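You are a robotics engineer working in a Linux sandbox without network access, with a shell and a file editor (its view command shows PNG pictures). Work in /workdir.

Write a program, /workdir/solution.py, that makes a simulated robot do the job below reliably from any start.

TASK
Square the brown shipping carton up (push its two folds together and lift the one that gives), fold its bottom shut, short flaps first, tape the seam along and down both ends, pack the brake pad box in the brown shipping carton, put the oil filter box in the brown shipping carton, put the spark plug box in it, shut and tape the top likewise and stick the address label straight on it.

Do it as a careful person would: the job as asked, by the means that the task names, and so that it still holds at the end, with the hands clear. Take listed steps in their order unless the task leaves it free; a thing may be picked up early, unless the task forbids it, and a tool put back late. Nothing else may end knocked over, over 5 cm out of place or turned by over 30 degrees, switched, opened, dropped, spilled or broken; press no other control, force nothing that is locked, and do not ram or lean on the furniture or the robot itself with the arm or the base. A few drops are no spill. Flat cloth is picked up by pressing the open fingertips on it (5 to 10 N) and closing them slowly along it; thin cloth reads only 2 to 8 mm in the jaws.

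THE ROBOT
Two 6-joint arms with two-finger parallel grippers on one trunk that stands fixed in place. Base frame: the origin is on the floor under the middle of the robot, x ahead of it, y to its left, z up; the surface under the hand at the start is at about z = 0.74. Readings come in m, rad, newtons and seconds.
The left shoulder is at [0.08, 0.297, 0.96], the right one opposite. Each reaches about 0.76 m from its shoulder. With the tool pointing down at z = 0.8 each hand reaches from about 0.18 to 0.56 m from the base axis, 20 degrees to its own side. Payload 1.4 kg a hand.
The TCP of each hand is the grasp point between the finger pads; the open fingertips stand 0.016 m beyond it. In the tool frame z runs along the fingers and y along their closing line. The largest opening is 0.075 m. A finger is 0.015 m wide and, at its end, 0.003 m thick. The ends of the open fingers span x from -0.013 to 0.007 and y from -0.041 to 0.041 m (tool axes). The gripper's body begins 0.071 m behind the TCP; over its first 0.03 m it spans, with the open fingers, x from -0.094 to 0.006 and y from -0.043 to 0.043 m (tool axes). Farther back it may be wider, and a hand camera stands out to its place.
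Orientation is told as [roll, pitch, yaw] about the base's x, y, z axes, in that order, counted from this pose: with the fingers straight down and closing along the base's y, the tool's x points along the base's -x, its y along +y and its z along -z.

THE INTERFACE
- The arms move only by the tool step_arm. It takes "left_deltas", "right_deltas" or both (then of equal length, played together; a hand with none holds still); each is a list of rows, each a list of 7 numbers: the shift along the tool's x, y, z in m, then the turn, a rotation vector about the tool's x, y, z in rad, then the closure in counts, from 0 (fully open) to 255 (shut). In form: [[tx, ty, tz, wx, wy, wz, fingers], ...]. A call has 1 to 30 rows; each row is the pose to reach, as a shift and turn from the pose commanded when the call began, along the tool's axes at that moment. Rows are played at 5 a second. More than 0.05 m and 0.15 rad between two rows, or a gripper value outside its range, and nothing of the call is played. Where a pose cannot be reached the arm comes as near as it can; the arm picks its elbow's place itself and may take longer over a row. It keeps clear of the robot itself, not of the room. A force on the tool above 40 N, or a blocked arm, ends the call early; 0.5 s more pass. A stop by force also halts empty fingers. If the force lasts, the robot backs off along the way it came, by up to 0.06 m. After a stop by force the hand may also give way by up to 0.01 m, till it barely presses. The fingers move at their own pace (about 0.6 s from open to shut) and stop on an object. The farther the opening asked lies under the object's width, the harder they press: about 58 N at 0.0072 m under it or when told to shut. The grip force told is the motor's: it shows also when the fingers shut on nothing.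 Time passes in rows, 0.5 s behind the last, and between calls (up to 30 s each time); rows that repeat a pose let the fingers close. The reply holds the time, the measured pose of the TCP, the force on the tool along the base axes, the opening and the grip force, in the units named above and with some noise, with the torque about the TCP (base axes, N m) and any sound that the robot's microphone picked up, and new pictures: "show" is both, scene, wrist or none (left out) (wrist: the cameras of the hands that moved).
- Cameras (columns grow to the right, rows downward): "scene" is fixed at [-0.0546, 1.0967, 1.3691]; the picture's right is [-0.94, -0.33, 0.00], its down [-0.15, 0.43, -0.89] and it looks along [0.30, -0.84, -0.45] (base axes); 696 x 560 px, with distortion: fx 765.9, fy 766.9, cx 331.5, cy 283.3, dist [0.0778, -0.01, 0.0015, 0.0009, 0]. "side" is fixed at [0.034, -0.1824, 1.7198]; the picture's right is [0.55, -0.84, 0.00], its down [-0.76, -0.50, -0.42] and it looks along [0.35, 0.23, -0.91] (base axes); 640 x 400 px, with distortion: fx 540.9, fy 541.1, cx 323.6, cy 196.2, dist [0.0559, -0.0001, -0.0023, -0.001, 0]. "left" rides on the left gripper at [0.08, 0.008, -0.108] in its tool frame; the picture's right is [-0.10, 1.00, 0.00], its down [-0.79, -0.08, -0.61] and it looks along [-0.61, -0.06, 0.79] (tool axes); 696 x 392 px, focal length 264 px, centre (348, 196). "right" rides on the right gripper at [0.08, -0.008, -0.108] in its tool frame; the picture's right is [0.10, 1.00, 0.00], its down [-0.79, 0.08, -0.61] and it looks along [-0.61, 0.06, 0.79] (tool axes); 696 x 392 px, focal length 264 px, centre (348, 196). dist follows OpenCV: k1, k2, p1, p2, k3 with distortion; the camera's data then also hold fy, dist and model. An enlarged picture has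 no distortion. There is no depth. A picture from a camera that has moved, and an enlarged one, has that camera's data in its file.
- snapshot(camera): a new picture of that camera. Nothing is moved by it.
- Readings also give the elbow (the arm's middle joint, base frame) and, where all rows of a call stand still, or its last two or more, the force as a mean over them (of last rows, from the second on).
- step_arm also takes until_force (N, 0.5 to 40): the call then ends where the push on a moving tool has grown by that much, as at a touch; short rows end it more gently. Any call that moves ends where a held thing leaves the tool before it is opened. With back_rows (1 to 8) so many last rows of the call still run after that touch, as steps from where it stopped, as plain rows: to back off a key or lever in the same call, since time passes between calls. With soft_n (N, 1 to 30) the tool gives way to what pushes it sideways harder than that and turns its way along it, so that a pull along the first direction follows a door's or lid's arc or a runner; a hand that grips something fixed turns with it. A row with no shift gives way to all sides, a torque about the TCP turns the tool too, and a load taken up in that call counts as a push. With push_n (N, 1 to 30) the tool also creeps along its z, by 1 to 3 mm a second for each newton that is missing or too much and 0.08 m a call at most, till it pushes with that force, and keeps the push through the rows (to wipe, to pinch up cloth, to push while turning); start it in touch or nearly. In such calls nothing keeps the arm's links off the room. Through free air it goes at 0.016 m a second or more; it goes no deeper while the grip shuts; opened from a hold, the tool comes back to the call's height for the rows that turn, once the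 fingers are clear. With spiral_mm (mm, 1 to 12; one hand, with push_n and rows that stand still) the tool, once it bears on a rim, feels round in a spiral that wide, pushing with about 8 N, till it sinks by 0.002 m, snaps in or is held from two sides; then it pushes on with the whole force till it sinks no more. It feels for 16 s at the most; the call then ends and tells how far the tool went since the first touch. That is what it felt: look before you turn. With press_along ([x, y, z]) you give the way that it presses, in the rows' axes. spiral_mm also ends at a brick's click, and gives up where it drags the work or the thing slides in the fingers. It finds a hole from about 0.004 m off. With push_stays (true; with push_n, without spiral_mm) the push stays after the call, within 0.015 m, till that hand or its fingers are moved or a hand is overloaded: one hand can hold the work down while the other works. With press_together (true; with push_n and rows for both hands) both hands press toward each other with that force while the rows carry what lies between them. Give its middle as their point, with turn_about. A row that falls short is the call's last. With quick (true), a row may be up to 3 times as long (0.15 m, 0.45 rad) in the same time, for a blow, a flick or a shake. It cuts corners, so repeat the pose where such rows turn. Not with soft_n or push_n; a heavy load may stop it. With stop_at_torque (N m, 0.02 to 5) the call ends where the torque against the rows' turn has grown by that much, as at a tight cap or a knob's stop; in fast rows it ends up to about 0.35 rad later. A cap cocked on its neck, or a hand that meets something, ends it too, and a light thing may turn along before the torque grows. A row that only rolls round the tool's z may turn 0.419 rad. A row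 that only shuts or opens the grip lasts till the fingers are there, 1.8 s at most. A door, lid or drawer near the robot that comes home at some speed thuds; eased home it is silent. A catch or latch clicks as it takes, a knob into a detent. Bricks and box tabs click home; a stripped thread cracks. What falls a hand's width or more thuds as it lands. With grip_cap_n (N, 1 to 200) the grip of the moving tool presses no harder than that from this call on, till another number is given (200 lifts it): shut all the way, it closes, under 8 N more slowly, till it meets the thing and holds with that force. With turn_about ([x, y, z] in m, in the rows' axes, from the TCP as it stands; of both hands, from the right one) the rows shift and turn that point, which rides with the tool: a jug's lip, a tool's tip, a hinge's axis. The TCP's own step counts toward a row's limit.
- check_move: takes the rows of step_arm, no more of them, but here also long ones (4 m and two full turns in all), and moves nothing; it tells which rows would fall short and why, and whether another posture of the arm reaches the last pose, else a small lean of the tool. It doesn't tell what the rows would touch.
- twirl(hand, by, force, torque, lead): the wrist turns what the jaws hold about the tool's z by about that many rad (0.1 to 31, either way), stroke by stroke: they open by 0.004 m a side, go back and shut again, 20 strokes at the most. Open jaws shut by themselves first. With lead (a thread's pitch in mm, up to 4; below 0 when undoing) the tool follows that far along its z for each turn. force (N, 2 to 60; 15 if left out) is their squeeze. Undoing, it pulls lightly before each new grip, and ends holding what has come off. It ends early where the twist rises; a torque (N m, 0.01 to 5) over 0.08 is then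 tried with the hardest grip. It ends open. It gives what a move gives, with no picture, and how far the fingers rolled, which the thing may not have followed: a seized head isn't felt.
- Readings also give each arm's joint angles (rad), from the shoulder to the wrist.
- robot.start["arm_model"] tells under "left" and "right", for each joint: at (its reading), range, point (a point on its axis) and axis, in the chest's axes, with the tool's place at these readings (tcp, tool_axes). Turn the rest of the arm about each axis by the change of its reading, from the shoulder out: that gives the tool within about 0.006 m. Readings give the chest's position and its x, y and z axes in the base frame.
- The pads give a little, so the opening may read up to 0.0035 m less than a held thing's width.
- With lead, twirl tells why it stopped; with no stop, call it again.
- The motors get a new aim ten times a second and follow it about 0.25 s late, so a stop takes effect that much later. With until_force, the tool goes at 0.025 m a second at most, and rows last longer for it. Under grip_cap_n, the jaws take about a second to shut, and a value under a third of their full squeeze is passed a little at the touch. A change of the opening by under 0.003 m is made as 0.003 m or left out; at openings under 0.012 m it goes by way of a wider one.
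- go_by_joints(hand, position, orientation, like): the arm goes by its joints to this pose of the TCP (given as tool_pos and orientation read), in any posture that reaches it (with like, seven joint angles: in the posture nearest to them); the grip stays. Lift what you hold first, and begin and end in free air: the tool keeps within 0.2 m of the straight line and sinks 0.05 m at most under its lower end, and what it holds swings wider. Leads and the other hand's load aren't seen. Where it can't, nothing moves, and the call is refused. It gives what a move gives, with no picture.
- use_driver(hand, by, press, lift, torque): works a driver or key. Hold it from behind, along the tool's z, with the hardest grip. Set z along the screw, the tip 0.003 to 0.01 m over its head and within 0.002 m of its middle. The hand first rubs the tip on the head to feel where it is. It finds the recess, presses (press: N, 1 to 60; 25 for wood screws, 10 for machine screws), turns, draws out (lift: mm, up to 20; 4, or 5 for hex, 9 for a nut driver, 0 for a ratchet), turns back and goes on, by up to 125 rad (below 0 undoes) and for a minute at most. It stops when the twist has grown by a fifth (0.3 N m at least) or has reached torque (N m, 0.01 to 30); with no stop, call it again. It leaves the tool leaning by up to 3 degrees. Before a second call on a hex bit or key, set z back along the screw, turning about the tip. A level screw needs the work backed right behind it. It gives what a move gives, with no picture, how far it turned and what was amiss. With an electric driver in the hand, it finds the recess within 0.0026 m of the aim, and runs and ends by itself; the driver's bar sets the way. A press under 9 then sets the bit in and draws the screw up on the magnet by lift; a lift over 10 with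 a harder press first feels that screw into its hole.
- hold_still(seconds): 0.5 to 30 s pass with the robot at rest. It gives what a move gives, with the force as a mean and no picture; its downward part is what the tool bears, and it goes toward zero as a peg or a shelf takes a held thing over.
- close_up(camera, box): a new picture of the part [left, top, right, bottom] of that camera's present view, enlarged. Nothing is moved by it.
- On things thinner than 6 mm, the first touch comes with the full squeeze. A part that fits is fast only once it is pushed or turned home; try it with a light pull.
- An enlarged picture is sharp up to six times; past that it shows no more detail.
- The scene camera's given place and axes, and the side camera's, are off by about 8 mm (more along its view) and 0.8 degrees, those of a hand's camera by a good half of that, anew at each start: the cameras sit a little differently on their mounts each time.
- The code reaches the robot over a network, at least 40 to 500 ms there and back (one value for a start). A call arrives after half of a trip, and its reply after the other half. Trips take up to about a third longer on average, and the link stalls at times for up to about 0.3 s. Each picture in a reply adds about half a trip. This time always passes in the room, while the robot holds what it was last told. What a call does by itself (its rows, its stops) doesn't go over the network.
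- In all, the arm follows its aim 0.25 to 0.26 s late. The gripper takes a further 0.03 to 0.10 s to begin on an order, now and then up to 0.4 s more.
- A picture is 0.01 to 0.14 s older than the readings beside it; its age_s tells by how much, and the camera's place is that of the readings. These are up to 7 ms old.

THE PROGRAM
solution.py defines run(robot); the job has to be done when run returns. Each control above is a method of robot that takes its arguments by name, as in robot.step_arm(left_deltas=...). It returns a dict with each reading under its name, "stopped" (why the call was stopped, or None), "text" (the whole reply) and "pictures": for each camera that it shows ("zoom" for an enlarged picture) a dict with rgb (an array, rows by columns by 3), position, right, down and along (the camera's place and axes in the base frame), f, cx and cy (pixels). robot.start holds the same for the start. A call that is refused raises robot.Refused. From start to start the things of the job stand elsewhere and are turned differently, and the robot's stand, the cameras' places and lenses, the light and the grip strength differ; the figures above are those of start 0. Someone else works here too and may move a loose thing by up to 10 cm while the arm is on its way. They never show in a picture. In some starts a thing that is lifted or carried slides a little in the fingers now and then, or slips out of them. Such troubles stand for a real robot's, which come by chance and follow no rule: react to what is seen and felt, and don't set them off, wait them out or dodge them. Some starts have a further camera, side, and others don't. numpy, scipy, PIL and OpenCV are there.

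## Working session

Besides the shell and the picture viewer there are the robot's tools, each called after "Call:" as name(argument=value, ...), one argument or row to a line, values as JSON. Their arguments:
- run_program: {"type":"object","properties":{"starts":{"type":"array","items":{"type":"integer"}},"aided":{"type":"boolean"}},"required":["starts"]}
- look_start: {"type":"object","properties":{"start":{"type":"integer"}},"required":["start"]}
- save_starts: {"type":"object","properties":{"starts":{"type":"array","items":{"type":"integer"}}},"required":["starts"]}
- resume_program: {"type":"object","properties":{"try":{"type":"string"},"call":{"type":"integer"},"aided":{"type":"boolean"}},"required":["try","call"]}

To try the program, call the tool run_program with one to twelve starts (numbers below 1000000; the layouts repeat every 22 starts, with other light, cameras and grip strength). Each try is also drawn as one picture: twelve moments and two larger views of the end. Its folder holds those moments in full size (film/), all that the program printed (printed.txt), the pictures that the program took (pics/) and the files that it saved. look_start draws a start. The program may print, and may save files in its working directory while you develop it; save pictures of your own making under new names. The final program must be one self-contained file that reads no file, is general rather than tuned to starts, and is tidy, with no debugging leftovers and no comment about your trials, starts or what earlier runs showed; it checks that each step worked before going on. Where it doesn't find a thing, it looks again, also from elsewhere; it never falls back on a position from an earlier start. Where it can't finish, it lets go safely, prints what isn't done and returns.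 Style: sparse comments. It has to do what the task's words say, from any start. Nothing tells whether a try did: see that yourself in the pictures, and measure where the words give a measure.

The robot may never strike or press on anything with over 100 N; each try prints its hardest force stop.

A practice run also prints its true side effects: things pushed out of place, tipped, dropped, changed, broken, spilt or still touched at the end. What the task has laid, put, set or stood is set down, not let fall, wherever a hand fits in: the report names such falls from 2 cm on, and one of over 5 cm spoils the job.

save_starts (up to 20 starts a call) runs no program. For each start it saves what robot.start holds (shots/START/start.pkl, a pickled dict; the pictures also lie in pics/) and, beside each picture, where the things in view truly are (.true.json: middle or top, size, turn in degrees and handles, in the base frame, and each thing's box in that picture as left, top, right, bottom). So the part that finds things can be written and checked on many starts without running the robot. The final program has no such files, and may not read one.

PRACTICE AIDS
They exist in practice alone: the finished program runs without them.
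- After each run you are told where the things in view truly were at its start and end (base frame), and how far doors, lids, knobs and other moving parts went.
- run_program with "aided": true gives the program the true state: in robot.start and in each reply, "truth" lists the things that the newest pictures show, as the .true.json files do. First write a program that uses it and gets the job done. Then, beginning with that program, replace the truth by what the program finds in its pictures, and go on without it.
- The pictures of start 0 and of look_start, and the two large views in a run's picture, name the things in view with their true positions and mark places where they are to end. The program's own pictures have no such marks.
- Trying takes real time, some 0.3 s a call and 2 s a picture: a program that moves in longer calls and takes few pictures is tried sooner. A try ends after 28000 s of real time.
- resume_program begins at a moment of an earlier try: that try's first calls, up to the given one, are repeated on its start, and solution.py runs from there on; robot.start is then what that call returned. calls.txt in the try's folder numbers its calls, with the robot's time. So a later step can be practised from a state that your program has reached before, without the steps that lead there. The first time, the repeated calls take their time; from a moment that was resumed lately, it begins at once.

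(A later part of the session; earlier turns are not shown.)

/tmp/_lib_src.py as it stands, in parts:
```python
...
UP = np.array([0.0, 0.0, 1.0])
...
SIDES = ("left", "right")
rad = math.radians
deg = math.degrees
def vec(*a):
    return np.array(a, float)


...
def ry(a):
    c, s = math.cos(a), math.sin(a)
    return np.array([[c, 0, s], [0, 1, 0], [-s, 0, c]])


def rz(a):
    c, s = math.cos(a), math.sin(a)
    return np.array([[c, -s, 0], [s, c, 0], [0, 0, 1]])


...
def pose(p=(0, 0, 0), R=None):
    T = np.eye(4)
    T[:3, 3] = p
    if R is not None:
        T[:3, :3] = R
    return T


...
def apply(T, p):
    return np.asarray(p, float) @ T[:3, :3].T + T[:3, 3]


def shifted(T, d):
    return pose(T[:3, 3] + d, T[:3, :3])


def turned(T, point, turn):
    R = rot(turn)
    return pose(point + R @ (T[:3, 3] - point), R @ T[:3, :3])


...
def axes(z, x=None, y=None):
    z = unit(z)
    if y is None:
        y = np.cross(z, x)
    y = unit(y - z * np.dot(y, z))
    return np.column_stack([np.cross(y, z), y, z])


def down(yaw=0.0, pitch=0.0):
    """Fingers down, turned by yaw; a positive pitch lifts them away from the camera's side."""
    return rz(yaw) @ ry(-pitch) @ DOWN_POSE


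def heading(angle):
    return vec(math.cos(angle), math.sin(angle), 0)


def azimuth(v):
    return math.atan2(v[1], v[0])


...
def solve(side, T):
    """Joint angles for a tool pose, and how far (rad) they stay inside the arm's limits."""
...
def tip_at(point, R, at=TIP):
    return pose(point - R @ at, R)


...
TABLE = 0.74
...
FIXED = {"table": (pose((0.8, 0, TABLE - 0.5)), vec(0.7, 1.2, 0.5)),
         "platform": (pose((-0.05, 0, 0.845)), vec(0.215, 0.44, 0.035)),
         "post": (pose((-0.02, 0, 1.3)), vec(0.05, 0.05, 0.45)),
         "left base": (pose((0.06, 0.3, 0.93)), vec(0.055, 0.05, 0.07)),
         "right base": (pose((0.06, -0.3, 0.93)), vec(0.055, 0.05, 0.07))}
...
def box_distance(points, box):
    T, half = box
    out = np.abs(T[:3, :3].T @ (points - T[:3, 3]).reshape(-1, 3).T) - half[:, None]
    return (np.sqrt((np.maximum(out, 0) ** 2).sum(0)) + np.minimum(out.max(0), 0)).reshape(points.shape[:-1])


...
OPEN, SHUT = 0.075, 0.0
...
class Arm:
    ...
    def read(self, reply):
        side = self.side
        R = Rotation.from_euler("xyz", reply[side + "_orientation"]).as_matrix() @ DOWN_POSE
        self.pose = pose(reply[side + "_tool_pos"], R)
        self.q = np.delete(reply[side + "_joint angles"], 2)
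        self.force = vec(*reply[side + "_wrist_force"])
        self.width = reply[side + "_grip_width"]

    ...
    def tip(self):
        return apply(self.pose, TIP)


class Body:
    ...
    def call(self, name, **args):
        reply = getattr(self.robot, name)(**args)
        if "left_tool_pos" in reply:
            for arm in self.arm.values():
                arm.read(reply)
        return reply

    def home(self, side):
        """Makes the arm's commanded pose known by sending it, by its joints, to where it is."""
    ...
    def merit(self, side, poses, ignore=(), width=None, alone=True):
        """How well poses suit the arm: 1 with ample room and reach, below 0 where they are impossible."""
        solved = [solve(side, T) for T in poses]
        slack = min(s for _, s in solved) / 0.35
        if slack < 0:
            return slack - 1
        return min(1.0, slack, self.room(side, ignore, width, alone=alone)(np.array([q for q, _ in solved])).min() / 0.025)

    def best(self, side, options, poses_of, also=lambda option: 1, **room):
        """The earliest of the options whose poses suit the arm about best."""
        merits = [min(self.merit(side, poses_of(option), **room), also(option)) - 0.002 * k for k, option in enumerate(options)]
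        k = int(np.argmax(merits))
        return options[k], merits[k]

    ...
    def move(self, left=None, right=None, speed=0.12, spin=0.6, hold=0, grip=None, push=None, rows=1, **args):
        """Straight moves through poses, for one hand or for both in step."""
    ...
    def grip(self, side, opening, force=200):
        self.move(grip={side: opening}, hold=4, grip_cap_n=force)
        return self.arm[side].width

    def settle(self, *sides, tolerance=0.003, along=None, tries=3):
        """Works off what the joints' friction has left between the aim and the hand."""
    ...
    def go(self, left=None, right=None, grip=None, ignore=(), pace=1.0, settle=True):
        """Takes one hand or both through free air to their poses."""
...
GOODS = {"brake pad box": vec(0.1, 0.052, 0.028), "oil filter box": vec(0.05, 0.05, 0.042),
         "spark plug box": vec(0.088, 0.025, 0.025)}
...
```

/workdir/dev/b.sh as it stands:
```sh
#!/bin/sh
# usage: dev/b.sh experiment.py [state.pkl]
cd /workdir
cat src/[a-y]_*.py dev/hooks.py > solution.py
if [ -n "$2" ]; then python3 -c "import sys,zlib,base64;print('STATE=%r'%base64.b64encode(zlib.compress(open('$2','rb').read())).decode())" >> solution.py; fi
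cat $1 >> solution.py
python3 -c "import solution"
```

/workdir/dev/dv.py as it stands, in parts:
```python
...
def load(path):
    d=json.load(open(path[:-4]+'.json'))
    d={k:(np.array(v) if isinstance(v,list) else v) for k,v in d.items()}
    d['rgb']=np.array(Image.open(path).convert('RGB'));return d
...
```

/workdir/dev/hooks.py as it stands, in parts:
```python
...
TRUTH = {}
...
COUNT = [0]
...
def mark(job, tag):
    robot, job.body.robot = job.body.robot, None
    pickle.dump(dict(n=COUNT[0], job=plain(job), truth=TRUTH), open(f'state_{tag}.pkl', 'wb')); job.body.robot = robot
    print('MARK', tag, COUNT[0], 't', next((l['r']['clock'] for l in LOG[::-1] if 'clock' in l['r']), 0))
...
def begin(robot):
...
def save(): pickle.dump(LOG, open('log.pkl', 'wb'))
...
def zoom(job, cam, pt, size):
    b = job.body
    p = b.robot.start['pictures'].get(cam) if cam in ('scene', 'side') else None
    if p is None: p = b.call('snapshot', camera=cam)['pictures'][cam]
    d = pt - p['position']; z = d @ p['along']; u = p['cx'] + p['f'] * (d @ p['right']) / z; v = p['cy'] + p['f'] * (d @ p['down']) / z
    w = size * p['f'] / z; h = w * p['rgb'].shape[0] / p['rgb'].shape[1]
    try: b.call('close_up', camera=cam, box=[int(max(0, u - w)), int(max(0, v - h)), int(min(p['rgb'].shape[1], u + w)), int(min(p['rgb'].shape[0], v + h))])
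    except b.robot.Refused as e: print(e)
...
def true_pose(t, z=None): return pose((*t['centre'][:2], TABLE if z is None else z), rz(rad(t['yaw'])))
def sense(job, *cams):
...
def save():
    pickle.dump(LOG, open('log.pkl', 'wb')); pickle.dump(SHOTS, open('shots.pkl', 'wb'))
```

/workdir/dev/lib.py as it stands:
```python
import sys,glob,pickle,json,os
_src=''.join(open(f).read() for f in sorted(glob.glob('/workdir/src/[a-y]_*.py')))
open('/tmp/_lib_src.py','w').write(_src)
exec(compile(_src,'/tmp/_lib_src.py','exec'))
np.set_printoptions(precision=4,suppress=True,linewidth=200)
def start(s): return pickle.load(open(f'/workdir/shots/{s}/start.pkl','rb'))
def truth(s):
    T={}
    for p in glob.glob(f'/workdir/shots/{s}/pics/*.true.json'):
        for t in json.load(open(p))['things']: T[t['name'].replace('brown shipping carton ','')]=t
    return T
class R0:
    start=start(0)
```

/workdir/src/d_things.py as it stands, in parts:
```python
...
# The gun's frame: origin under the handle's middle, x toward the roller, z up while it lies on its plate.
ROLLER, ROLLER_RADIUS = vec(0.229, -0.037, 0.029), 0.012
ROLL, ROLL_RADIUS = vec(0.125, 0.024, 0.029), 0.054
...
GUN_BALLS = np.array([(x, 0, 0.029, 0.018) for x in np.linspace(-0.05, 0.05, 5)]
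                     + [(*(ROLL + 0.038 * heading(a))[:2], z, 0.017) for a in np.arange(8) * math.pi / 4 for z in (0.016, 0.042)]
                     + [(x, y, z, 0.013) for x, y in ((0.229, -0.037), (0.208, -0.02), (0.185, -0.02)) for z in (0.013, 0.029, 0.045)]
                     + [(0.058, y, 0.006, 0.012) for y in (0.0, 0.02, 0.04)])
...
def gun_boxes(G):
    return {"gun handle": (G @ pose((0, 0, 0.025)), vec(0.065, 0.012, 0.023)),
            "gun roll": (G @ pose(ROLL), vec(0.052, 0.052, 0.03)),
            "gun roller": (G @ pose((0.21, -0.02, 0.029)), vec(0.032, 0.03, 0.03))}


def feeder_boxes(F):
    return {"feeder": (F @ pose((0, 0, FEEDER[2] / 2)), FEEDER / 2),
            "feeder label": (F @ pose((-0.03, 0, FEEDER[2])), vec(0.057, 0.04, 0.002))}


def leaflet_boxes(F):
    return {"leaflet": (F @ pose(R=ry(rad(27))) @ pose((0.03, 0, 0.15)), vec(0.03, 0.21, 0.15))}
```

View /workdir/start0/pics/000_scene.png

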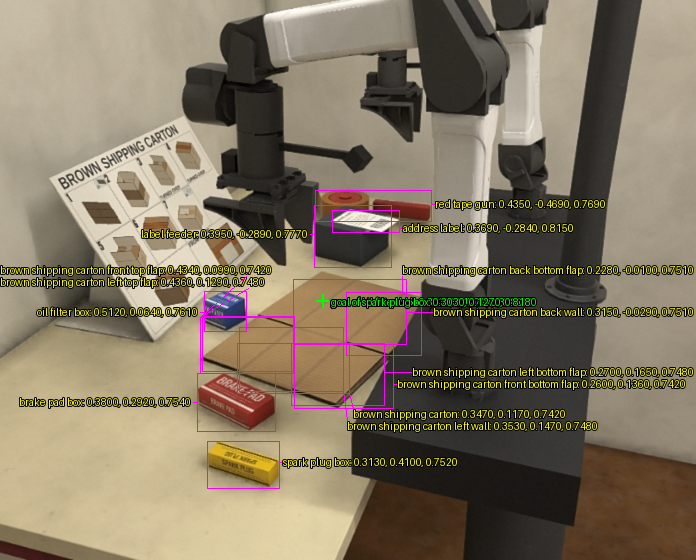

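```bash
cd /workdir && ls runs | tr '\n' ' '; ls runs/020_start13 runs/031_start13 runs/032_start13; cat runs/031_start13/printed.txt | cut -c1-220; cat dev/f7.py dev/f8.py dev/x10.py
```

```text
003_start1 004_start0 005_start21 006_start21 007_start21 008_start21 009_start5 010_start0 011_start0 012_start0 013_start0 014_start21 015_start2 016_start13 016_start2 016_start7 017_start13 017_start2 017_start21 017_start7 018_start13 018_start2 018_start21 019_start13 019_start21 020_start13 021_start13 022_start13 023_start13 024_start13 025_start13 026_start13 027_start13 028_start13 029_start13 030_start13 031_start13 032_start13 033_start0 033_start1 033_start10 033_start2 033_start3 033_start4 033_start5 033_start6 033_start7 033_start8 033_start9 034_start11 034_start12 034_start13 034_start14 034_start15 034_start16 034_start17 034_start18 034_start19 034_start20 034_start21 runs/020_start13:
calls.txt
film
film.png
log.pkl
pics
printed.txt
solution.py
state_short2.pkl

runs/031_start13:
calls.txt
film
film.png
log.pkl
pics
printed.txt
solution.py
state_alone.pkl
state_down.pkl
state_end.pkl
state_half.pkl
state_ready.pkl

runs/032_start13:
calls.txt
film
film.png
log.pkl
pics
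printed.txt
solution.py
#129 down le=[2 0 7] re=[3 2 3]: th=87 fb=90 bb=87 lb=90 rb=90 c=[0.46  0.051 0.866] yaw=34 turn=90 tilt=0 FL=[-3  1 17] FR=[ 1 -1 -1]
#130 held le=[-2 -3  6] re=[3 2 3]: th=87 ft=-2 fb=90 bt=4 bb=90 lb=90 rb=90 c=[0.465 0.055 0.866] yaw=34 turn=90 tilt=0 FL=[-2  1 20] FR=[ 1 -2 -1]
width 0.022
#143 ready aim=[-0.005 -0.16  -0.04 ] read=[-0.005 -0.16  -0.039] true=[-0.005 -0.156 -0.039]: th=88 ft=-2 fb=90 bt=4 bb=90 lb=90 rb=90 c=[0.465 0.055 0.866] yaw=34 turn=90 tilt=-0 FL=[-2  1 20] FR=[ 8  2 -3]
H [[ 0.9841  0.0148  0.177   0.0353]
 [ 0.0145 -0.9999  0.0032  0.0016]
 [ 0.1771 -0.0006 -0.9842  0.0228]
 [ 0.      0.      0.      1.    ]] 10.198865006144603
#145 near aim=[-0.    -0.135 -0.045] read=[ 0.002 -0.136 -0.045] true=[ 0.003 -0.134 -0.044]: th=88 ft=-2 fb=90 bt=4 bb=90 lb=90 rb=90 c=[0.465 0.055 0.866] yaw=34 turn=90 tilt=-0 FL=[-3  1 19] FR=[-7 -1 -5]
MARK ready 145 t 288.4
#146 -0.119 -0.045 aim=[-0.    -0.119 -0.045] read=[ 0.003 -0.118 -0.047] true=[ 0.004 -0.122 -0.047]: th=88 ft=-2 fb=90 bt=4 bb=90 lb=90 rb=90 c=[0.465 0.055 0.866] yaw=34 turn=90 tilt=-0 FL=[-2  1 20] FR=[ 6  2 -3]
#147 -0.119 -0.045 aim=[-0.002 -0.119 -0.045] read=[-0.    -0.112 -0.05 ] true=[ 0.    -0.117 -0.052]: th=88 ft=-2 fb=90 bt=4 bb=90 lb=90 rb=90 c=[0.465 0.055 0.866] yaw=34 turn=90 tilt=0 FL=[-2  1 20] FR=[ 9  1 -2]
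#148 -0.119 -0.02 aim=[-0.002 -0.119 -0.02 ] read=[ 0.004 -0.112 -0.02 ] true=[ 0.006 -0.117 -0.022]: th=88 ft=-2 fb=90 bt=4 bb=90 lb=90 rb=90 c=[0.465 0.055 0.866] yaw=34 turn=90 tilt=0 FL=[-2  1 20] FR=[ 0 -2 -9]
#149 -0.119 0.005 aim=[-0.005 -0.119  0.005] read=[ 0.005 -0.107  0.011] true=[ 0.006 -0.112  0.01 ]: th=88 ft=-2 fb=90 bt=4 bb=90 lb=90 rb=90 c=[0.465 0.055 0.866] yaw=34 turn=90 tilt=0 FL=[-1  2 20] FR=[ 1 -1 -7]
#150 -0.117 0.018 aim=[-0.008 -0.117  0.018] read=[-0.004 -0.099  0.016] true=[-0.003 -0.101  0.015]: th=88 ft=-2 fb=90 bt=4 bb=90 lb=90 rb=90 c=[0.465 0.055 0.866] yaw=34 turn=90 tilt=0 FL=[-1  1 19] FR=[ 1 -1 -7]
#151 -0.098 0.016 aim=[-0.005 -0.098  0.016] read=[-0.002 -0.085  0.015] true=[-0.    -0.086  0.015]: th=88 ft=-2 fb=90 bt=4 bb=90 lb=90 rb=90 c=[0.465 0.055 0.866] yaw=34 turn=90 tilt=0 FL=[-2  1 19] FR=[ 5  2 -2]
  msg 152 heard: rip
#152 -0.095 0.012 aim=[-0.004 -0.095  0.012] read=[ 0.    -0.084  0.013] true=[ 0.003 -0.087  0.015]: th=88 ft=-2 fb=90 bt=4 bb=90 lb=90 rb=90 c=[0.465 0.055 0.866] yaw=34 turn=90 tilt=0 FL=[-1  1 18] FR=[4 2 4]
  msg 153 heard: rip
#153 -0.070 0.012 aim=[-0.004 -0.07   0.012] read=[-0.002 -0.069  0.011] true=[ 0.001 -0.073  0.015]: th=88 ft=-2 fb=90 bt=4 bb=90 lb=90 rb=90 c=[0.465 0.055 0.866] yaw=34 turn=90 tilt=0 FL=[-1  1 18] FR=[-2 -3  2]
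  msg 154 heard: rip
#154 -0.040 0.012 aim=[-0.003 -0.04   0.012] read=[ 0.001 -0.043  0.011] true=[ 0.004 -0.047  0.014]: th=88 ft=-2 fb=90 bt=4 bb=90 lb=90 rb=90 c=[0.465 0.055 0.866] yaw=34 turn=90 tilt=0 FL=[-2  0 18] FR=[-3 -4  2]
  msg 155 heard: rip
#155 -0.010 0.012 aim=[-0.004 -0.01   0.012] read=[-0.002 -0.015  0.011] true=[ 0.001 -0.02   0.015]: th=88 ft=-2 fb=90 bt=4 bb=90 lb=90 rb=90 c=[0.465 0.055 0.866] yaw=34 turn=90 tilt=0 FL=[-2  1 18] FR=[-2 -5  4]
MARK half 157 t 304.6
#158 left up le=[1 1 1] re=[ 3  0 -1]: th=88 fb=90 bt=4 bb=90 lb=90 rb=90 c=[0.465 0.054 0.866] yaw=34 turn=90 tilt=-0 FL=[ 0 -1 -3] FR=[-2 -4  4]
#160 left away le=[-1  1 -1] re=[ 3  0 -1]: th=88 fb=90 bt=4 bb=90 lb=90 rb=90 c=[0.465 0.054 0.866] yaw=34 turn=90 tilt=-0 FL=[-4 -4 -3] FR=[-2 -4  4]
MARK alone 162 t 312.2
  msg 163 heard: rip
#163 0.020 0.012 aim=[0.    0.02  0.012] read=[0.003 0.022 0.011] true=[0.007 0.019 0.014]: th=88 ft=-2 fb=90 bb=90 lb=90 rb=90 c=[0.463 0.053 0.866] yaw=34 turn=90 tilt=0 FL=[-3 -4 -3] FR=[-2 -6  1]
  msg 164 heard: rip, rip
#164 0.050 0.012 aim=[0.001 0.05  0.012] read=[0.002 0.051 0.01 ] true=[0.005 0.048 0.013]: th=88 ft=-2 fb=90 bb=90 lb=90 rb=90 c=[0.463 0.053 0.866] yaw=34 turn=90 tilt=0 FL=[-5 -5 -3] FR=[-2 -7  1]
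  msg 165 heard: rip
#165 0.080 0.012 aim=[0.002 0.08  0.012] read=[0.003 0.079 0.01 ] true=[0.006 0.075 0.012]: th=88 ft=-2 fb=90 bb=90 lb=90 rb=90 c=[0.463 0.053 0.866] yaw=34 turn=90 tilt=0 FL=[-3 -4 -3] FR=[-1 -8  2]
  msg 166 heard: rip
#166 0.100 0.012 aim=[0.002 0.1   0.012] read=[0.002 0.101 0.009] true=[0.004 0.098 0.01 ]: th=88 fb=90 bb=90 lb=90 rb=90 c=[0.463 0.053 0.866] yaw=34 turn=90 tilt=0 FL=[-4 -4 -1] FR=[-1 -8  1]
MARK end 168 t 322.2
#169 0.108 0.012 aim=[0.002 0.108 0.012] read=[0.006 0.115 0.011] true=[0.009 0.114 0.012]: th=88 fb=90 bb=90 lb=90 rb=90 c=[0.463 0.053 0.866] yaw=34 turn=90 tilt=0 FL=[-4 -5 -3] FR=[ -2 -11  -6]
#170 0.125 0.006 aim=[0.001 0.125 0.006] read=[0.004 0.13  0.001] true=[0.007 0.129 0.   ]: th=88 fb=90 bb=90 lb=90 rb=90 c=[0.463 0.053 0.866] yaw=34 turn=90 tilt=0 FL=[-4 -4 -3] FR=[ -2 -11  -7]
#171 0.125 -0.015 aim=[ 0.001  0.128 -0.015] read=[-0.     0.129 -0.022] true=[ 0.004  0.128 -0.023]: th=88 fb=90 bb=90 lb=90 rb=90 c=[0.463 0.05  0.866] yaw=34 turn=90 tilt=-0 FL=[-3 -4 -3] FR=[ 1  2 -1]
#172 0.122 -0.035 aim=[ 0.004  0.126 -0.035] read=[ 0.     0.126 -0.045] true=[ 0.003  0.129 -0.047]: th=88 fb=90 bb=90 lb=90 rb=90 c=[0.464 0.049 0.866] yaw=34 turn=90 tilt=0 FL=[-4 -5 -3] FR=[ 0  2 -1]
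#173 0.122 -0.05 aim=[ 0.006  0.126 -0.05 ] read=[ 0.002  0.127 -0.06 ] true=[ 0.006  0.128 -0.061]: th=88 fb=90 bb=90 lb=90 rb=90 c=[0.465 0.049 0.866] yaw=34 turn=90 tilt=-0 FL=[-4 -4 -3] FR=[ 0  0 -2]
MARK down 175 t 330.0
#176 0.122 -0.05 aim=[ 0.009  0.134 -0.05 ] read=[ 0.005  0.132 -0.066] true=[ 0.008  0.133 -0.068]: th=88 fb=90 bb=90 lb=90 rb=90 c=[0.468 0.042 0.866] yaw=35 turn=90 tilt=0 FL=[-4 -4 -3] FR=[ 2  8 -4]
#177 0.125 -0.05 aim=[ 0.009  0.15  -0.05 ] read=[ 0.004  0.145 -0.066] true=[ 0.008  0.146 -0.068]: th=88 fb=90 bb=90 lb=90 rb=90 c=[0.475 0.031 0.866] yaw=35 turn=90 tilt=0 FL=[-4 -4 -3] FR=[ 2  9 -4]
#178 0.130 -0.05 aim=[ 0.01   0.171 -0.05 ] read=[ 0.004  0.165 -0.065] true=[ 0.006  0.165 -0.068]: th=88 fb=90 bb=90 lb=90 rb=90 c=[0.483 0.018 0.866] yaw=35 turn=90 tilt=0 FL=[-4 -5 -2] FR=[ 3  8 -4]
  msg 179 heard: snap
#179 0.134 -0.05 aim=[ 0.011  0.2   -0.05 ] read=[ 0.004  0.191 -0.068] true=[ 0.004  0.19  -0.07 ]: th=88 fb=90 bb=90 lb=90 rb=90 c=[ 0.496 -0.003  0.866] yaw=35 turn=90 tilt=0 FL=[-4 -4 -3] FR=[ 3  7 -3]
#182 0.170 -0.05 aim=[ 0.012  0.236 -0.05 ] read=[ 0.012  0.236 -0.054] true=[ 0.015  0.235 -0.056]: th=88 fb=90 bb=90 lb=90 rb=90 c=[ 0.496 -0.003  0.866] yaw=35 turn=90 tilt=0 FL=[-4 -4 -3] FR=[-3 -8 -6]
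from lib import *
b=Body(R0); b.boxes.pop('table')
job=Job(R0)
H=pose((0.035,0,0.024),down(math.pi,-rad(10)))
b.right.carried=np.c_[apply(inv(H),GUN_BALLS[:,:3]),GUN_BALLS[:,3]]
RB=b.right.balls(0.022); b.right.width=b.right.opening=0.022
P2=[(0.10,0.012,42),(0.121,-0.05,42),(0.15,-0.03,35),(0.19,0.03,25)]
def lean(az,l,spin): return rot(rad(l)*np.cross(UP,heading(rad(az))))@down(rad(spin))
OPT=[(az,l,sp) for az in (-30,0,30,60) for l in (20,35,50,62,72) for sp in (0,-45,-90,-135,45,90)]
for x,y,yaw in ((0.44,-0.02,47),(0.44,-0.08,35),(0.44,-0.08,47),(0.44,-0.08,60),(0.5,-0.03,47),(0.39,-0.03,47)):
  for top in (0.921,0.849):
    L=pose((x,y,top-0.0543),rz(rad(yaw)))
    sol=[solve('right',job.gun_pose(L,u,h,rad(p))@H) for u,h,p in P2]
    balls=arm_balls('right',np.array([q for q,_ in sol]),RB,True)
    def left(T):
        q,s=solve('left',T)
        if s<0.1: return -1
        p,r=arm_balls('left',q,hand_balls(0),True)
        d=ball_distance(p,r,*balls).min()
        c=(box_distance(p[0],(L,vec(0.079,0.109,0.0543)))-r); c=np.r_[c[8:20],c[28:]].min()
        return min(s/0.3*0.04,d,c*3)
    out=[]
    for ac in (0.035,0.062):
        for u in (0.08,0.03,-0.02,-0.07):
            m,o=max((left(L@tip_at(vec(ac,u,0.0543),lean(*o))),o) for o in OPT); out.append(f"{1000*m:.0f}{o}".replace(' ',''))
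    print(x,y,yaw,top,f"s{min(s for _,s in sol):.2f}",' '.join(out))
from lib import *
b=Body(R0); b.boxes.pop('table')
H=pose((0.035,0,0.024),down(math.pi,-rad(10)))
for s in range(22):
    T=truth(s); o=f'{s:2d} '
    tp=lambda t:pose((*t['centre'][:2],TABLE),rz(rad(t['yaw'])))
    F=tp(T['label feeder'])@pose(R=rz(math.pi/2)) if 'label feeder' in T else tp(T['address label'])@pose((0,0.026,0),rz(math.pi/2)) if 'address label' in T else None
    if F is not None: o+=f"F {F[0,3]:.2f} {F[1,3]:.2f} {deg(azimuth(F[:3,0])):4.0f} "
    else: o+=' '*18
    g=T.get('red tape gun')
    if g:
        G=pose((*g['handles'][0][:2],TABLE),rz(rad(g['yaw']))); o+=f"G {G[0,3]:.2f} {G[1,3]:.2f} {g['yaw']:4.0f} "
        for a in (0,15,30,45,60):
            G2=turned(G,apply(G,ROLL),rad(a)*UP); sl=min(solve('right',shifted(G2@H,z*UP))[1] for z in (0,0.08))
            c=(box_distance(apply(G2,GUN_BALLS[:,:3]),feeder_boxes(F)['feeder'])-GUN_BALLS[:,3]).min() if F is not None else 9
            o+=f"| {deg(sl):4.0f} {1000*c:4.0f} "
    o+=' '.join(f"{n[0]}({T[n]['centre'][0]:.2f},{T[n]['centre'][1]:.2f})" for n in GOODS if n in T)
    if 'leaflet' in T: o+=f" L{T['leaflet']['centre'][:2]} {T['leaflet']['yaw']+90}"
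    print(o)
def run(robot):
    job = begin(robot); body = job.body
    try:
        H = job.H; L = job.level_frame(); s = L[:3, 1]; off = job.off
        def to(u, h, phi, fs, fz, cam=None):
            p = vec(0, u, h) + off
            body.move(right=job.gun_pose(L, p[1], p[2], rad(phi), p[0]) @ H, push={'right': fs * s - fz * UP}, speed=0.04, hold=1, rows=2); gun_report(job, f'{u:.3f} {h}')
            if cam: zoom(job, cam, apply(L, (0, 0.12, 0.06)), 0.12)
        to(0.10, 0.014, 44, 0, 0)
        to(0.13, 0.025, 44, 0.5, 0, 'scene')
        to(0.16, 0.03, 44, 0.5, 0, 'scene')
        to(0.18, 0.03, 44, 0.5, 0)
        to(0.20, 0.03, 44, 0.5, 0, 'scene')
        to(0.22, 0.03, 44, 0.5, 0)
        to(0.24, 0.03, 44, 0.5, 0, 'scene')
    finally: save()
```

View /workdir/runs/031_start13/film.png

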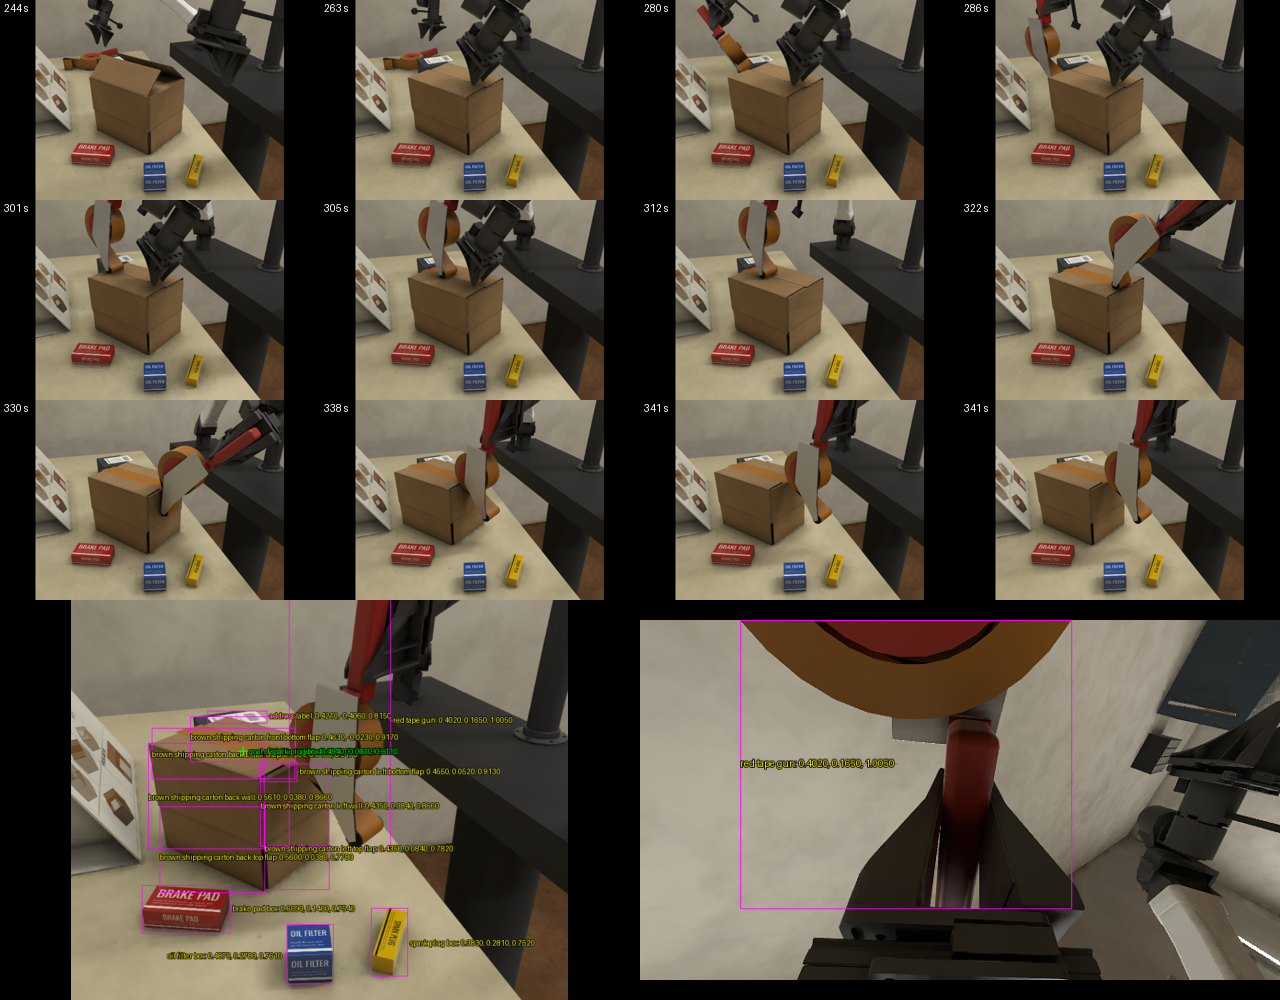

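```bash
cd /workdir/dev && cat > lay.py <<'EOF'
from lib import *
def survey(s):
    return pickle.load(open(glob.glob(f'/workdir/runs/03[34]_start{s}/shots.pkl')[0],'rb'))
def layout(s):
    T=survey(s)[-1]['truth']
    tp=lambda t:pose((*t['centre'][:2],TABLE),rz(rad(t['yaw'])))
    o={}
    o['F']=tp(T['label feeder'])@pose(R=rz(math.pi/2))
    g=T['red tape gun']; o['G']=pose((*g['handles'][0][:2],TABLE),rz(rad(g['yaw'])))
    for n in GOODS: o[n]=tp(T[n])
    o['T']=T
    return o
if __name__=='__main__':
    for s in range(22):
        o=layout(s); T=o['T']; f=lambda P:f"({P[0,3]:.2f},{P[1,3]:.2f},{deg(azimuth(P[:3,0])):3.0f})"
        c=T['brown shipping carton']
        print(s,'C',np.round(c['centre'][:2],2),round(c['yaw']+90),'F',f(o['F']),'G',f(o['G']),*[n[0]+f(o[n]) for n in GOODS],'L',np.round(T['leaflet']['centre'][:2],2) if 'leaflet' in T else None, round(T['leaflet']['yaw']+90) if 'leaflet' in T else None)
    print(list(T))
EOF
python3 lay.py
```

```text
0 C [0.35 0.12] -12 F (0.40,-0.29,-11) G (0.34,-0.49,  1) b(0.38,0.29,161) o(0.51,0.06,162) s(0.31,0.41, -6) L None None
1 C [ 0.41 -0.11] 2 F (0.54,-0.46,  2) G (0.36,-0.61,  2) b(0.44,0.07,-83) o(0.58,-0.12,-14) s(0.31,0.15,-37) L None None
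2 C [0.5  0.04] -2 F (0.61,-0.32, -2) G (0.42,-0.45, -2) b(0.48,0.27,  5) o(0.68,0.18,-159) s(0.40,0.40,-125) L None None
3 C [ 0.42 -0.06] -7 F (0.50,-0.43, -7) G (0.30,-0.55, -7) b(0.50,0.21, 80) o(0.52,0.07, 72) s(0.40,0.26,-132) L [ 0.75 -0.2 ] -7
4 C [0.48 0.12] -11 F (0.45,-0.25,  8) G (0.45,-0.53, 14) b(0.38,0.45, 37) o(0.46,0.33,-177) s(0.31,0.23,-133) L None None
5 C [0.38 0.04] 7 F (0.53,-0.32, -8) G (0.32,-0.50, -4) b(0.41,0.22,141) o(0.61,0.29, 99) s(0.27,0.34, 69) L [ 0.65 -0.01] 3
6 C [ 0.49 -0.06] 30 F (0.72,-0.32,  6) G (0.51,-0.52, -1) b(0.54,0.13, -6) o(0.56,0.27, 97) s(0.42,0.19,113) L None None
7 C [0.4  0.04] -6 F (0.51,-0.37,  6) G (0.36,-0.54,-23) b(0.58,0.14,126) o(0.46,0.21, 88) s(0.58,0.30,-115) L [ 0.76 -0.24] -6
8 C [0.31 0.01] 14 F (0.48,-0.35, 11) G (0.44,-0.57, 14) b(0.49,0.17, 17) o(0.34,0.38, 48) s(0.31,0.24,-163) L None None
9 C [ 0.38 -0.03] -2 F (0.53,-0.39, -1) G (0.35,-0.55,  1) b(0.38,0.16,140) o(0.54,0.10,113) s(0.50,0.32,149) L None None
10 C [ 0.48 -0.07] -16 F (0.49,-0.43,-18) G (0.38,-0.62,-10) b(0.48,0.19, 87) o(0.30,0.14, 54) s(0.39,0.14, 65) L [ 0.73 -0.3 ] -2
11 C [ 0.52 -0.08] 0 F (0.66,-0.43, -4) G (0.53,-0.62,  9) b(0.49,0.12,-90) o(0.70,0.17,-176) s(0.57,0.16,-102) L None None
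12 C [0.43 0.04] 22 F (0.59,-0.33,-16) G (0.40,-0.50,-12) b(0.47,0.24,151) o(0.66,0.14,173) s(0.47,0.37,124) L None None
13 C [ 0.36 -0.  ] 11 F (0.45,-0.40,  6) G (0.39,-0.59,  1) b(0.61,0.14,154) o(0.46,0.18,164) s(0.38,0.28, 52) L [ 0.75 -0.22] -1
14 C [ 0.3  -0.04] 3 F (0.41,-0.37,-17) G (0.31,-0.54, -5) b(0.30,0.16,123) o(0.45,0.18,-128) s(0.32,0.32,-81) L [ 0.66 -0.21] -4
15 C [0.42 0.01] -3 F (0.52,-0.35, -3) G (0.34,-0.49, -3) b(0.61,0.12,-101) o(0.40,0.33, 10) s(0.33,0.18,-48) L None None
16 C [0.42 0.03] 14 F (0.53,-0.28, -1) G (0.48,-0.46,-16) b(0.39,0.23,144) o(0.64,-0.09,138) s(0.59,0.15,-113) L None None
17 C [ 0.45 -0.07] 15 F (0.61,-0.37, 12) G (0.44,-0.58, 12) b(0.67,-0.07, 59) o(0.52,0.23,115) s(0.64,0.07, 36) L None None
18 C [ 0.44 -0.03] 39 F (0.64,-0.30, 13) G (0.44,-0.55, 15) b(0.41,0.23, 42) o(0.55,0.24, 30) s(0.40,0.38,-75) L None None
19 C [ 0.5  -0.12] 20 F (0.59,-0.45,-24) G (0.42,-0.65, -3) b(0.48,0.07,175) o(0.69,0.12,-124) s(0.53,0.15, 86) L None None
20 C [ 0.48 -0.1 ] 7 F (0.59,-0.41,  9) G (0.45,-0.57, -3) b(0.48,0.14,116) o(0.63,0.07,145) s(0.36,0.11,106) L None None
21 C [0.35 0.02] 3 F (0.49,-0.33,  3) G (0.32,-0.48,  3) b(0.35,0.22,178) o(0.39,0.36, -8) s(0.24,0.33, 96) L [ 0.7  -0.06] 3
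['brown shipping carton', 'brake pad box', 'inside', 'oil filter box', 'spark plug box', 'address label', 'back bottom flap', 'front bottom flap', 'left bottom flap', 'left wall', 'back wall', 'left top flap', 'front top flap', 'back top flap', 'label feeder', 'leaflet', 'red tape gun', 'right bottom flap', 'right wall', 'right top flap']
```

```bash
cd /workdir && python3 - <<'EOF'
import re
s=open('src/d_things.py').read()
s=s.replace("ROLLER, ROLLER_RADIUS = vec(0.229, -0.037, 0.029), 0.012","ROLLER, ROLLER_RADIUS = vec(0.231, -0.036, 0.029), 0.012")
s=s.replace('''    return {"leaflet": (F @ pose(R=ry(rad(27))) @ pose((0.03, 0, 0.15)), vec(0.03, 0.21, 0.15))}''','''    return {"leaflet": (F @ pose(R=ry(rad(30))) @ pose((0.03, 0, 0.152)), vec(0.03, 0.21, 0.153))}''')
open('src/d_things.py','w').write(s)
EOF
cd dev && cat > f9.py <<'EOF'
from lay import *
b=Body(R0)
H=pose((0.035,0,0.024),down(math.pi,-rad(10)))
def grasp(F,az,pitch,flip,roll=0):
    z=heading(rad(az))*math.cos(rad(pitch))-UP*math.sin(rad(pitch))
    R=axes(z,y=flip*UP)@rz(rad(roll))
    p=vec(-0.068,-0.026*math.sin(rad(az)),0.075)
    return F@tip_at(p,R)
for s in range(22):
    o=layout(s); b.boxes=dict(FIXED); F=o['F']; G=o['G']
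    b.boxes.update(feeder_boxes(F)); 
    line=f"{s:2d} F({F[0,3]:.2f},{F[1,3]:.2f}) "
    for a in (15,25,35,45):
        G2=turned(G,apply(G,ROLL),rad(a)*UP); sl=min(solve('right',shifted(G2@H,z*UP))[1] for z in (0,0.08))
        c=(box_distance(apply(G2,GUN_BALLS[:,:3]),feeder_boxes(F)['feeder'])-GUN_BALLS[:,3]).min()
        line+=f"|{deg(sl):3.0f} {1000*c:3.0f}"
    b.boxes.update(gun_boxes(G)); b.boxes.pop('feeder label'); b.boxes.pop('feeder')
    line+=' || '
    for pitch in (10,25,40,55):
        m,az,flip=max((round(b.merit('right',[grasp(F,az,pitch,flip),grasp(F,az,pitch,flip)@pose((0,0,-0.03))],width=0.02),1)-abs(az)/1000,az,flip) for az in (0,30,-30,60,-60,90,-90) for flip in (1,-1))
        line+=f" p{pitch}:{m:.1f},{az},{flip}"
    line+=' | az0: '+' '.join(f"{max(b.merit('right',[grasp(F,0,pitch,flip),grasp(F,0,pitch,flip)@pose((0,0,-0.03))],width=0.02) for flip in (1,-1)):.1f}" for pitch in (10,25,40,55,70))
    print(line)
EOF
python3 f9.py
```

```text
 0 F(0.40,-0.29) | -5  50|  7  51| 18  54| 27  51 ||  p10:0.0,-60,1 p25:0.6,90,1 p40:0.9,-60,-1 p55:1.0,-30,-1 | az0: -3.7 -1.3 -0.2 0.8 1.0
 1 F(0.54,-0.46) |  6   5| 17   5| 13   3| -7   3 ||  p10:0.8,-60,-1 p25:1.0,0,1 p40:1.0,0,1 p55:1.0,0,1 | az0: -1.1 1.0 1.0 1.0 1.0
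 2 F(0.61,-0.32) |-20   6| -8   6|  4   4| 15   3 ||  p10:0.8,-30,-1 p25:1.0,0,1 p40:1.0,0,1 p55:1.0,0,1 | az0: -1.6 1.0 1.0 1.0 1.0
 3 F(0.50,-0.43) | -1   5| 10   5| 20   4| 29   3 ||  p10:0.3,-60,-1 p25:1.0,-30,-1 p40:1.0,0,1 p55:1.0,0,1 | az0: -2.5 0.6 1.0 1.0 1.0
 4 F(0.45,-0.25) |  3 129| 13 131|  2 129|-18 128 ||  p10:0.4,-60,-1 p25:0.9,60,1 p40:1.0,30,1 p55:1.0,0,1 | az0: -4.7 -2.0 0.1 1.0 1.0
 5 F(0.53,-0.32) | -6  63|  6  61| 16  60| 26  60 ||  p10:0.7,-30,-1 p25:1.0,-30,-1 p40:1.0,0,1 p55:1.0,0,1 | az0: -2.5 0.7 1.0 1.0 1.0
 6 F(0.72,-0.32) |-17  65| -5  64|-12  64|-33  66 ||  p10:1.0,-30,-1 p25:1.0,0,1 p40:1.0,0,1 p55:1.0,0,1 | az0: 0.7 1.0 1.0 1.0 0.9
 7 F(0.51,-0.37) |-26  78|-13  77| -1  77| 10  79 ||  p10:0.5,-60,-1 p25:1.0,30,1 p40:1.0,0,1 p55:1.0,0,1 | az0: -2.1 0.8 1.0 1.0 1.0
 8 F(0.48,-0.35) |  7  61| 11  60|-10  59|-30  59 ||  p10:0.5,-60,-1 p25:1.0,30,1 p40:1.0,0,1 p55:1.0,0,1 | az0: -2.1 0.7 1.0 1.0 1.0
 9 F(0.53,-0.39) |  1  25| 12  26| 22  24| 20  24 ||  p10:0.4,-60,-1 p25:1.0,-30,-1 p40:1.0,0,1 p55:1.0,0,1 | az0: -2.2 0.8 1.0 1.0 1.0
10 F(0.49,-0.43) | -6  68|  5  69|  6  67|-15  66 ||  p10:0.3,-60,-1 p25:1.0,30,1 p40:1.0,30,1 p55:1.0,0,1 | az0: -3.1 0.3 0.8 1.0 1.0
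11 F(0.66,-0.43) |-33  33|-53  32|-74  31|-95  30 ||  p10:1.0,30,1 p25:1.0,0,1 p40:1.0,0,1 p55:1.0,0,1 | az0: 0.3 1.0 1.0 1.0 1.0
12 F(0.59,-0.33) |-22  68|-10  67|  2  66| 13  66 ||  p10:0.9,-30,-1 p25:1.0,0,1 p40:1.0,0,-1 p55:1.0,0,-1 | az0: -1.3 1.0 1.0 1.0 1.0
13 F(0.45,-0.40) |  1  56| 12  58|  9  57|-11  56 ||  p10:0.4,-60,-1 p25:0.9,-60,-1 p40:1.0,0,1 p55:1.0,0,1 | az0: -1.9 0.6 1.0 1.0 1.0
14 F(0.41,-0.37) | -1  37| 11  37| 21  35| 29  34 ||  p10:0.0,-60,1 p25:0.9,-60,-1 p40:1.0,-30,-1 p55:1.0,30,1 | az0: -4.8 -1.9 -0.0 0.8 1.0
15 F(0.52,-0.35) | -8   5|  4   5| 15   3| 25   3 ||  p10:0.3,-60,-1 p25:1.0,-30,-1 p40:1.0,0,1 p55:1.0,0,1 | az0: -2.7 0.5 1.0 1.0 1.0
16 F(0.53,-0.28) |-36  78|-23  77|-11  78|  0  81 ||  p10:0.4,-30,-1 p25:1.0,30,1 p40:1.0,0,1 p55:1.0,0,1 | az0: -2.7 0.6 1.0 1.0 1.0
17 F(0.61,-0.37) |  6  39|  6  36|-15  36|-35  37 ||  p10:0.9,-60,-1 p25:1.0,0,1 p40:1.0,0,1 p55:1.0,0,1 | az0: 0.2 1.0 1.0 1.0 1.0
18 F(0.64,-0.30) |  6  72| 17  73| -1  76|-20  61 ||  p10:0.8,-60,-1 p25:1.0,0,1 p40:1.0,0,1 p55:1.0,0,1 | az0: 0.1 1.0 1.0 1.0 1.0
19 F(0.59,-0.45) | -1  70| -8  69|-28  70|-49  67 ||  p10:1.0,-30,-1 p25:1.0,0,1 p40:1.0,0,1 p55:1.0,0,1 | az0: -1.3 1.0 1.0 1.0 1.0
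20 F(0.59,-0.41) | -9  30|  2  31| -3  32|-23  30 ||  p10:0.9,-60,-1 p25:1.0,0,1 p40:1.0,0,1 p55:1.0,0,1 | az0: 0.2 1.0 1.0 1.0 1.0
21 F(0.49,-0.33) | -0   6| 11   6| 21   4| 31   4 ||  p10:0.3,-60,-1 p25:0.9,-60,-1 p40:1.0,-30,-1 p55:1.0,0,1 | az0: -3.1 0.3 0.7 1.0 1.0
```

```bash
cd /workdir && cat > dev/x12.py <<'EOF'
def lab(job, tag):
    t = TRUTH['address label']; a = job.body.right
    print(COUNT[0], tag, {k: v for k, v in t.items() if k not in ('name', 'box', 'boxes')}, 'tip', a.tip.round(3), a.force, a.width)
def run(robot):
    job = begin(robot); body = job.body
    try:
        for s in SIDES: body.home(s)
        sense(job, 'scene', 'right')
        F = true_pose(TRUTH['label feeder']) @ pose(R=rz(math.pi / 2))
        def grasp(pitch, flip):
            z = vec(math.cos(rad(pitch)), 0, -math.sin(rad(pitch)))
            return F @ tip_at(vec(-0.069, 0, 0.073), axes(z, y=flip * UP))
        flip, m = body.best('right', (1, -1), lambda f: [grasp(28, f), grasp(28, f) @ pose((0, 0, -0.03))], ignore=('feeder',), width=0.02)
        print(flip, m); T = grasp(28, flip); x = F[:3, 0]
        body.go(left=pose((0.33, 0.45, 0.98), down(0.3, 0.1)), right=shifted(T, -0.03 * x + 0.005 * UP), grip={'right': 0.025})
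        body.move(right=shifted(T, -0.02 * x), speed=0.04); body.settle('right', tolerance=0.002)
        body.call('snapshot', camera='right'); lab(job, 'near')
        body.move(right=T, speed=0.03, hold=1); lab(job, 'at')
        at = apply(F, (-0.05, 0, 0.075))
        zoom(job, 'scene', at, 0.1)
        body.grip('right', SHUT); lab(job, 'shut'); zoom(job, 'scene', at, 0.1); mark(job, 'shut')
        for d in (0.03, 0.06, 0.1):
            body.move(right=shifted(T, -d * x * 0.6 + d * 0.6 * UP), speed=0.03, hold=1); zoom(job, 'scene', at + 0.02 * UP, 0.13); lab(job, f'pull {d}')
        body.call('snapshot', camera='right'); mark(job, 'pulled')
        body.call('hold_still', seconds=2); zoom(job, 'scene', at + 0.02 * UP, 0.13); lab(job, 'later')
    finally: save()
EOF
sh dev/b.sh dev/x12.py
```

```text
(no output)
```

Call:
run_program(
  starts=[13],
  aided=true,
)

```text
start 13: the program crashed; ended at 2 s after 4 calls; force stops 0; side effects: none; picture: runs/035_start13/film.png
truly, at the start (base frame, m): brown shipping carton middle [0.36, -0.004, 0.742], turned -79.0 degrees; brake pad box middle [0.609, 0.14, 0.754], turned 154.0 degrees; brown shipping carton inside top [0.316, -0.013, 0.818], turned -79.0 degrees; oil filter box middle [0.461, 0.182, 0.761], turned 164.0 degrees; spark plug box middle [0.383, 0.281, 0.752], turned 52.0 degrees; address label middle [0.421, -0.406, 0.815], turned -84.0 degrees; brown shipping carton back bottom flap middle [0.3, -0.168, 0.751], turned to 0.0 degrees (shut 90.0, open 0.0); brown shipping carton back wall middle [0.387, -0.152, 0.751], turned to 178.0 degrees (shut 90.0, open 0.0); brown shipping carton right bottom flap middle [0.31, -0.197, 0.744], turned to -0.0 degrees (shut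 90.0, open 0.0); brown shipping carton right wall middle [0.393, -0.181, 0.744], turned to 2.0 degrees (shut 90.0, open 0.0); brown shipping carton front bottom flap middle [0.272, -0.021, 0.742], turned to 0.0 degrees (shut 90.0, open 0.0); brown shipping carton left bottom flap middle [0.271, 0.009, 0.748], turned to 0.0 degrees (shut 90.0, open 0.0); brown shipping carton left wall middle [0.354, 0.025, 0.748], turned to 2.0 degrees (shut 90.0, open 0.0); brown shipping carton back top flap middle [0.475, -0.135, 0.751], turned to 0.0 degrees (shut 90.0, open 0.0); brown shipping carton left top flap middle [0.437, 0.041, 0.748], turned to 0.0 degrees (shut 90.0, open 0.0); brown shipping carton right top flap middle [0.477, -0.165, 0.744], turned to -0.0 degrees (shut 90.0, open 0.0)
truly, at the end (base frame, m): brown shipping carton middle [0.36, -0.004, 0.742], turned -79.0 degrees; brake pad box middle [0.609, 0.14, 0.754], turned 154.0 degrees; brown shipping carton inside top [0.316, -0.013, 0.818], turned -79.0 degrees; oil filter box middle [0.461, 0.182, 0.761], turned 164.0 degrees; spark plug box middle [0.383, 0.281, 0.752], turned 52.0 degrees; address label middle [0.421, -0.406, 0.815], turned -84.0 degrees; brown shipping carton back bottom flap middle [0.3, -0.168, 0.751], turned to 0.0 degrees (shut 90.0, open 0.0); brown shipping carton back wall middle [0.387, -0.152, 0.751], turned to 178.0 degrees (shut 90.0, open 0.0); brown shipping carton right bottom flap middle [0.31, -0.197, 0.744], turned to -0.0 degrees (shut 90.0, open 0.0); brown shipping carton right wall middle [0.393, -0.181, 0.744], turned to 2.0 degrees (shut 90.0, open 0.0); brown shipping carton front bottom flap middle [0.272, -0.021, 0.742], turned to 0.0 degrees (shut 90.0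, open 0.0); brown shipping carton left bottom flap middle [0.271, 0.009, 0.748], turned to 0.0 degrees (shut 90.0, open 0.0); brown shipping carton left wall middle [0.354, 0.025, 0.748], turned to 2.0 degrees (shut 90.0, open 0.0); brown shipping carton back top flap middle [0.475, -0.135, 0.751], turned to 0.0 degrees (shut 90.0, open 0.0); brown shipping carton left top flap middle [0.437, 0.041, 0.748], turned to 0.0 degrees (shut 90.0, open 0.0); brown shipping carton right top flap middle [0.477, -0.165, 0.744], turned to -0.0 degrees (shut 90.0, open 0.0)
truly, parts that move: brown shipping carton back bottom flap turns from 90 (shut) to 0 (open) degrees: 0 at the start, 0 to 0 on the way, 0 at the end; brown shipping carton back wall turns from 90 (shut) to 0 (open) degrees: 178 at the start, 178 to 178 on the way, 178 at the end; brown shipping carton right bottom flap turns from 90 (shut) to 0 (open) degrees: -0 at the start, -0 to -0 on the way, -0 at the end; brown shipping carton right wall turns from 90 (shut) to 0 (open) degrees: 2 at the start, 2 to 2 on the way, 2 at the end; brown shipping carton front bottom flap turns from 90 (shut) to 0 (open) degrees: 0 at the start, 0 to 0 on the way, 0 at the end; brown shipping carton left bottom flap turns from 90 (shut) to 0 (open) degrees: 0 at the start, 0 to 0 on the way, 0 at the end; brown shipping carton left wall turns from 90 (shut) to 0 (open) degrees: 2 at the start, 2 to 2 on the way, 2 at the end; brown shipping carton back top flap turns from 90 (shut) to 0 (open) degrees: 0 at the start, 0 to 0 on the way, 0 at the end
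Traceback (most recent call last):
  File "solution.py", line 1279, in run
    F = true_pose(TRUTH['label feeder']) @ pose(R=rz(math.pi / 2))
                  ~~~~~^^^^^^^^^^^^^^^^
KeyError: 'label feeder'
```

```bash
cd /workdir && sed -i "s|F = true_pose(TRUTH\['label feeder'\]) @ pose(R=rz(math.pi / 2))|F = true_pose(TRUTH['address label']) @ pose(R=rz(math.pi / 2)) @ pose((0.026, 0, 0))|" dev/x12.py && sh dev/b.sh dev/x12.py
```

```text
(no output)
```

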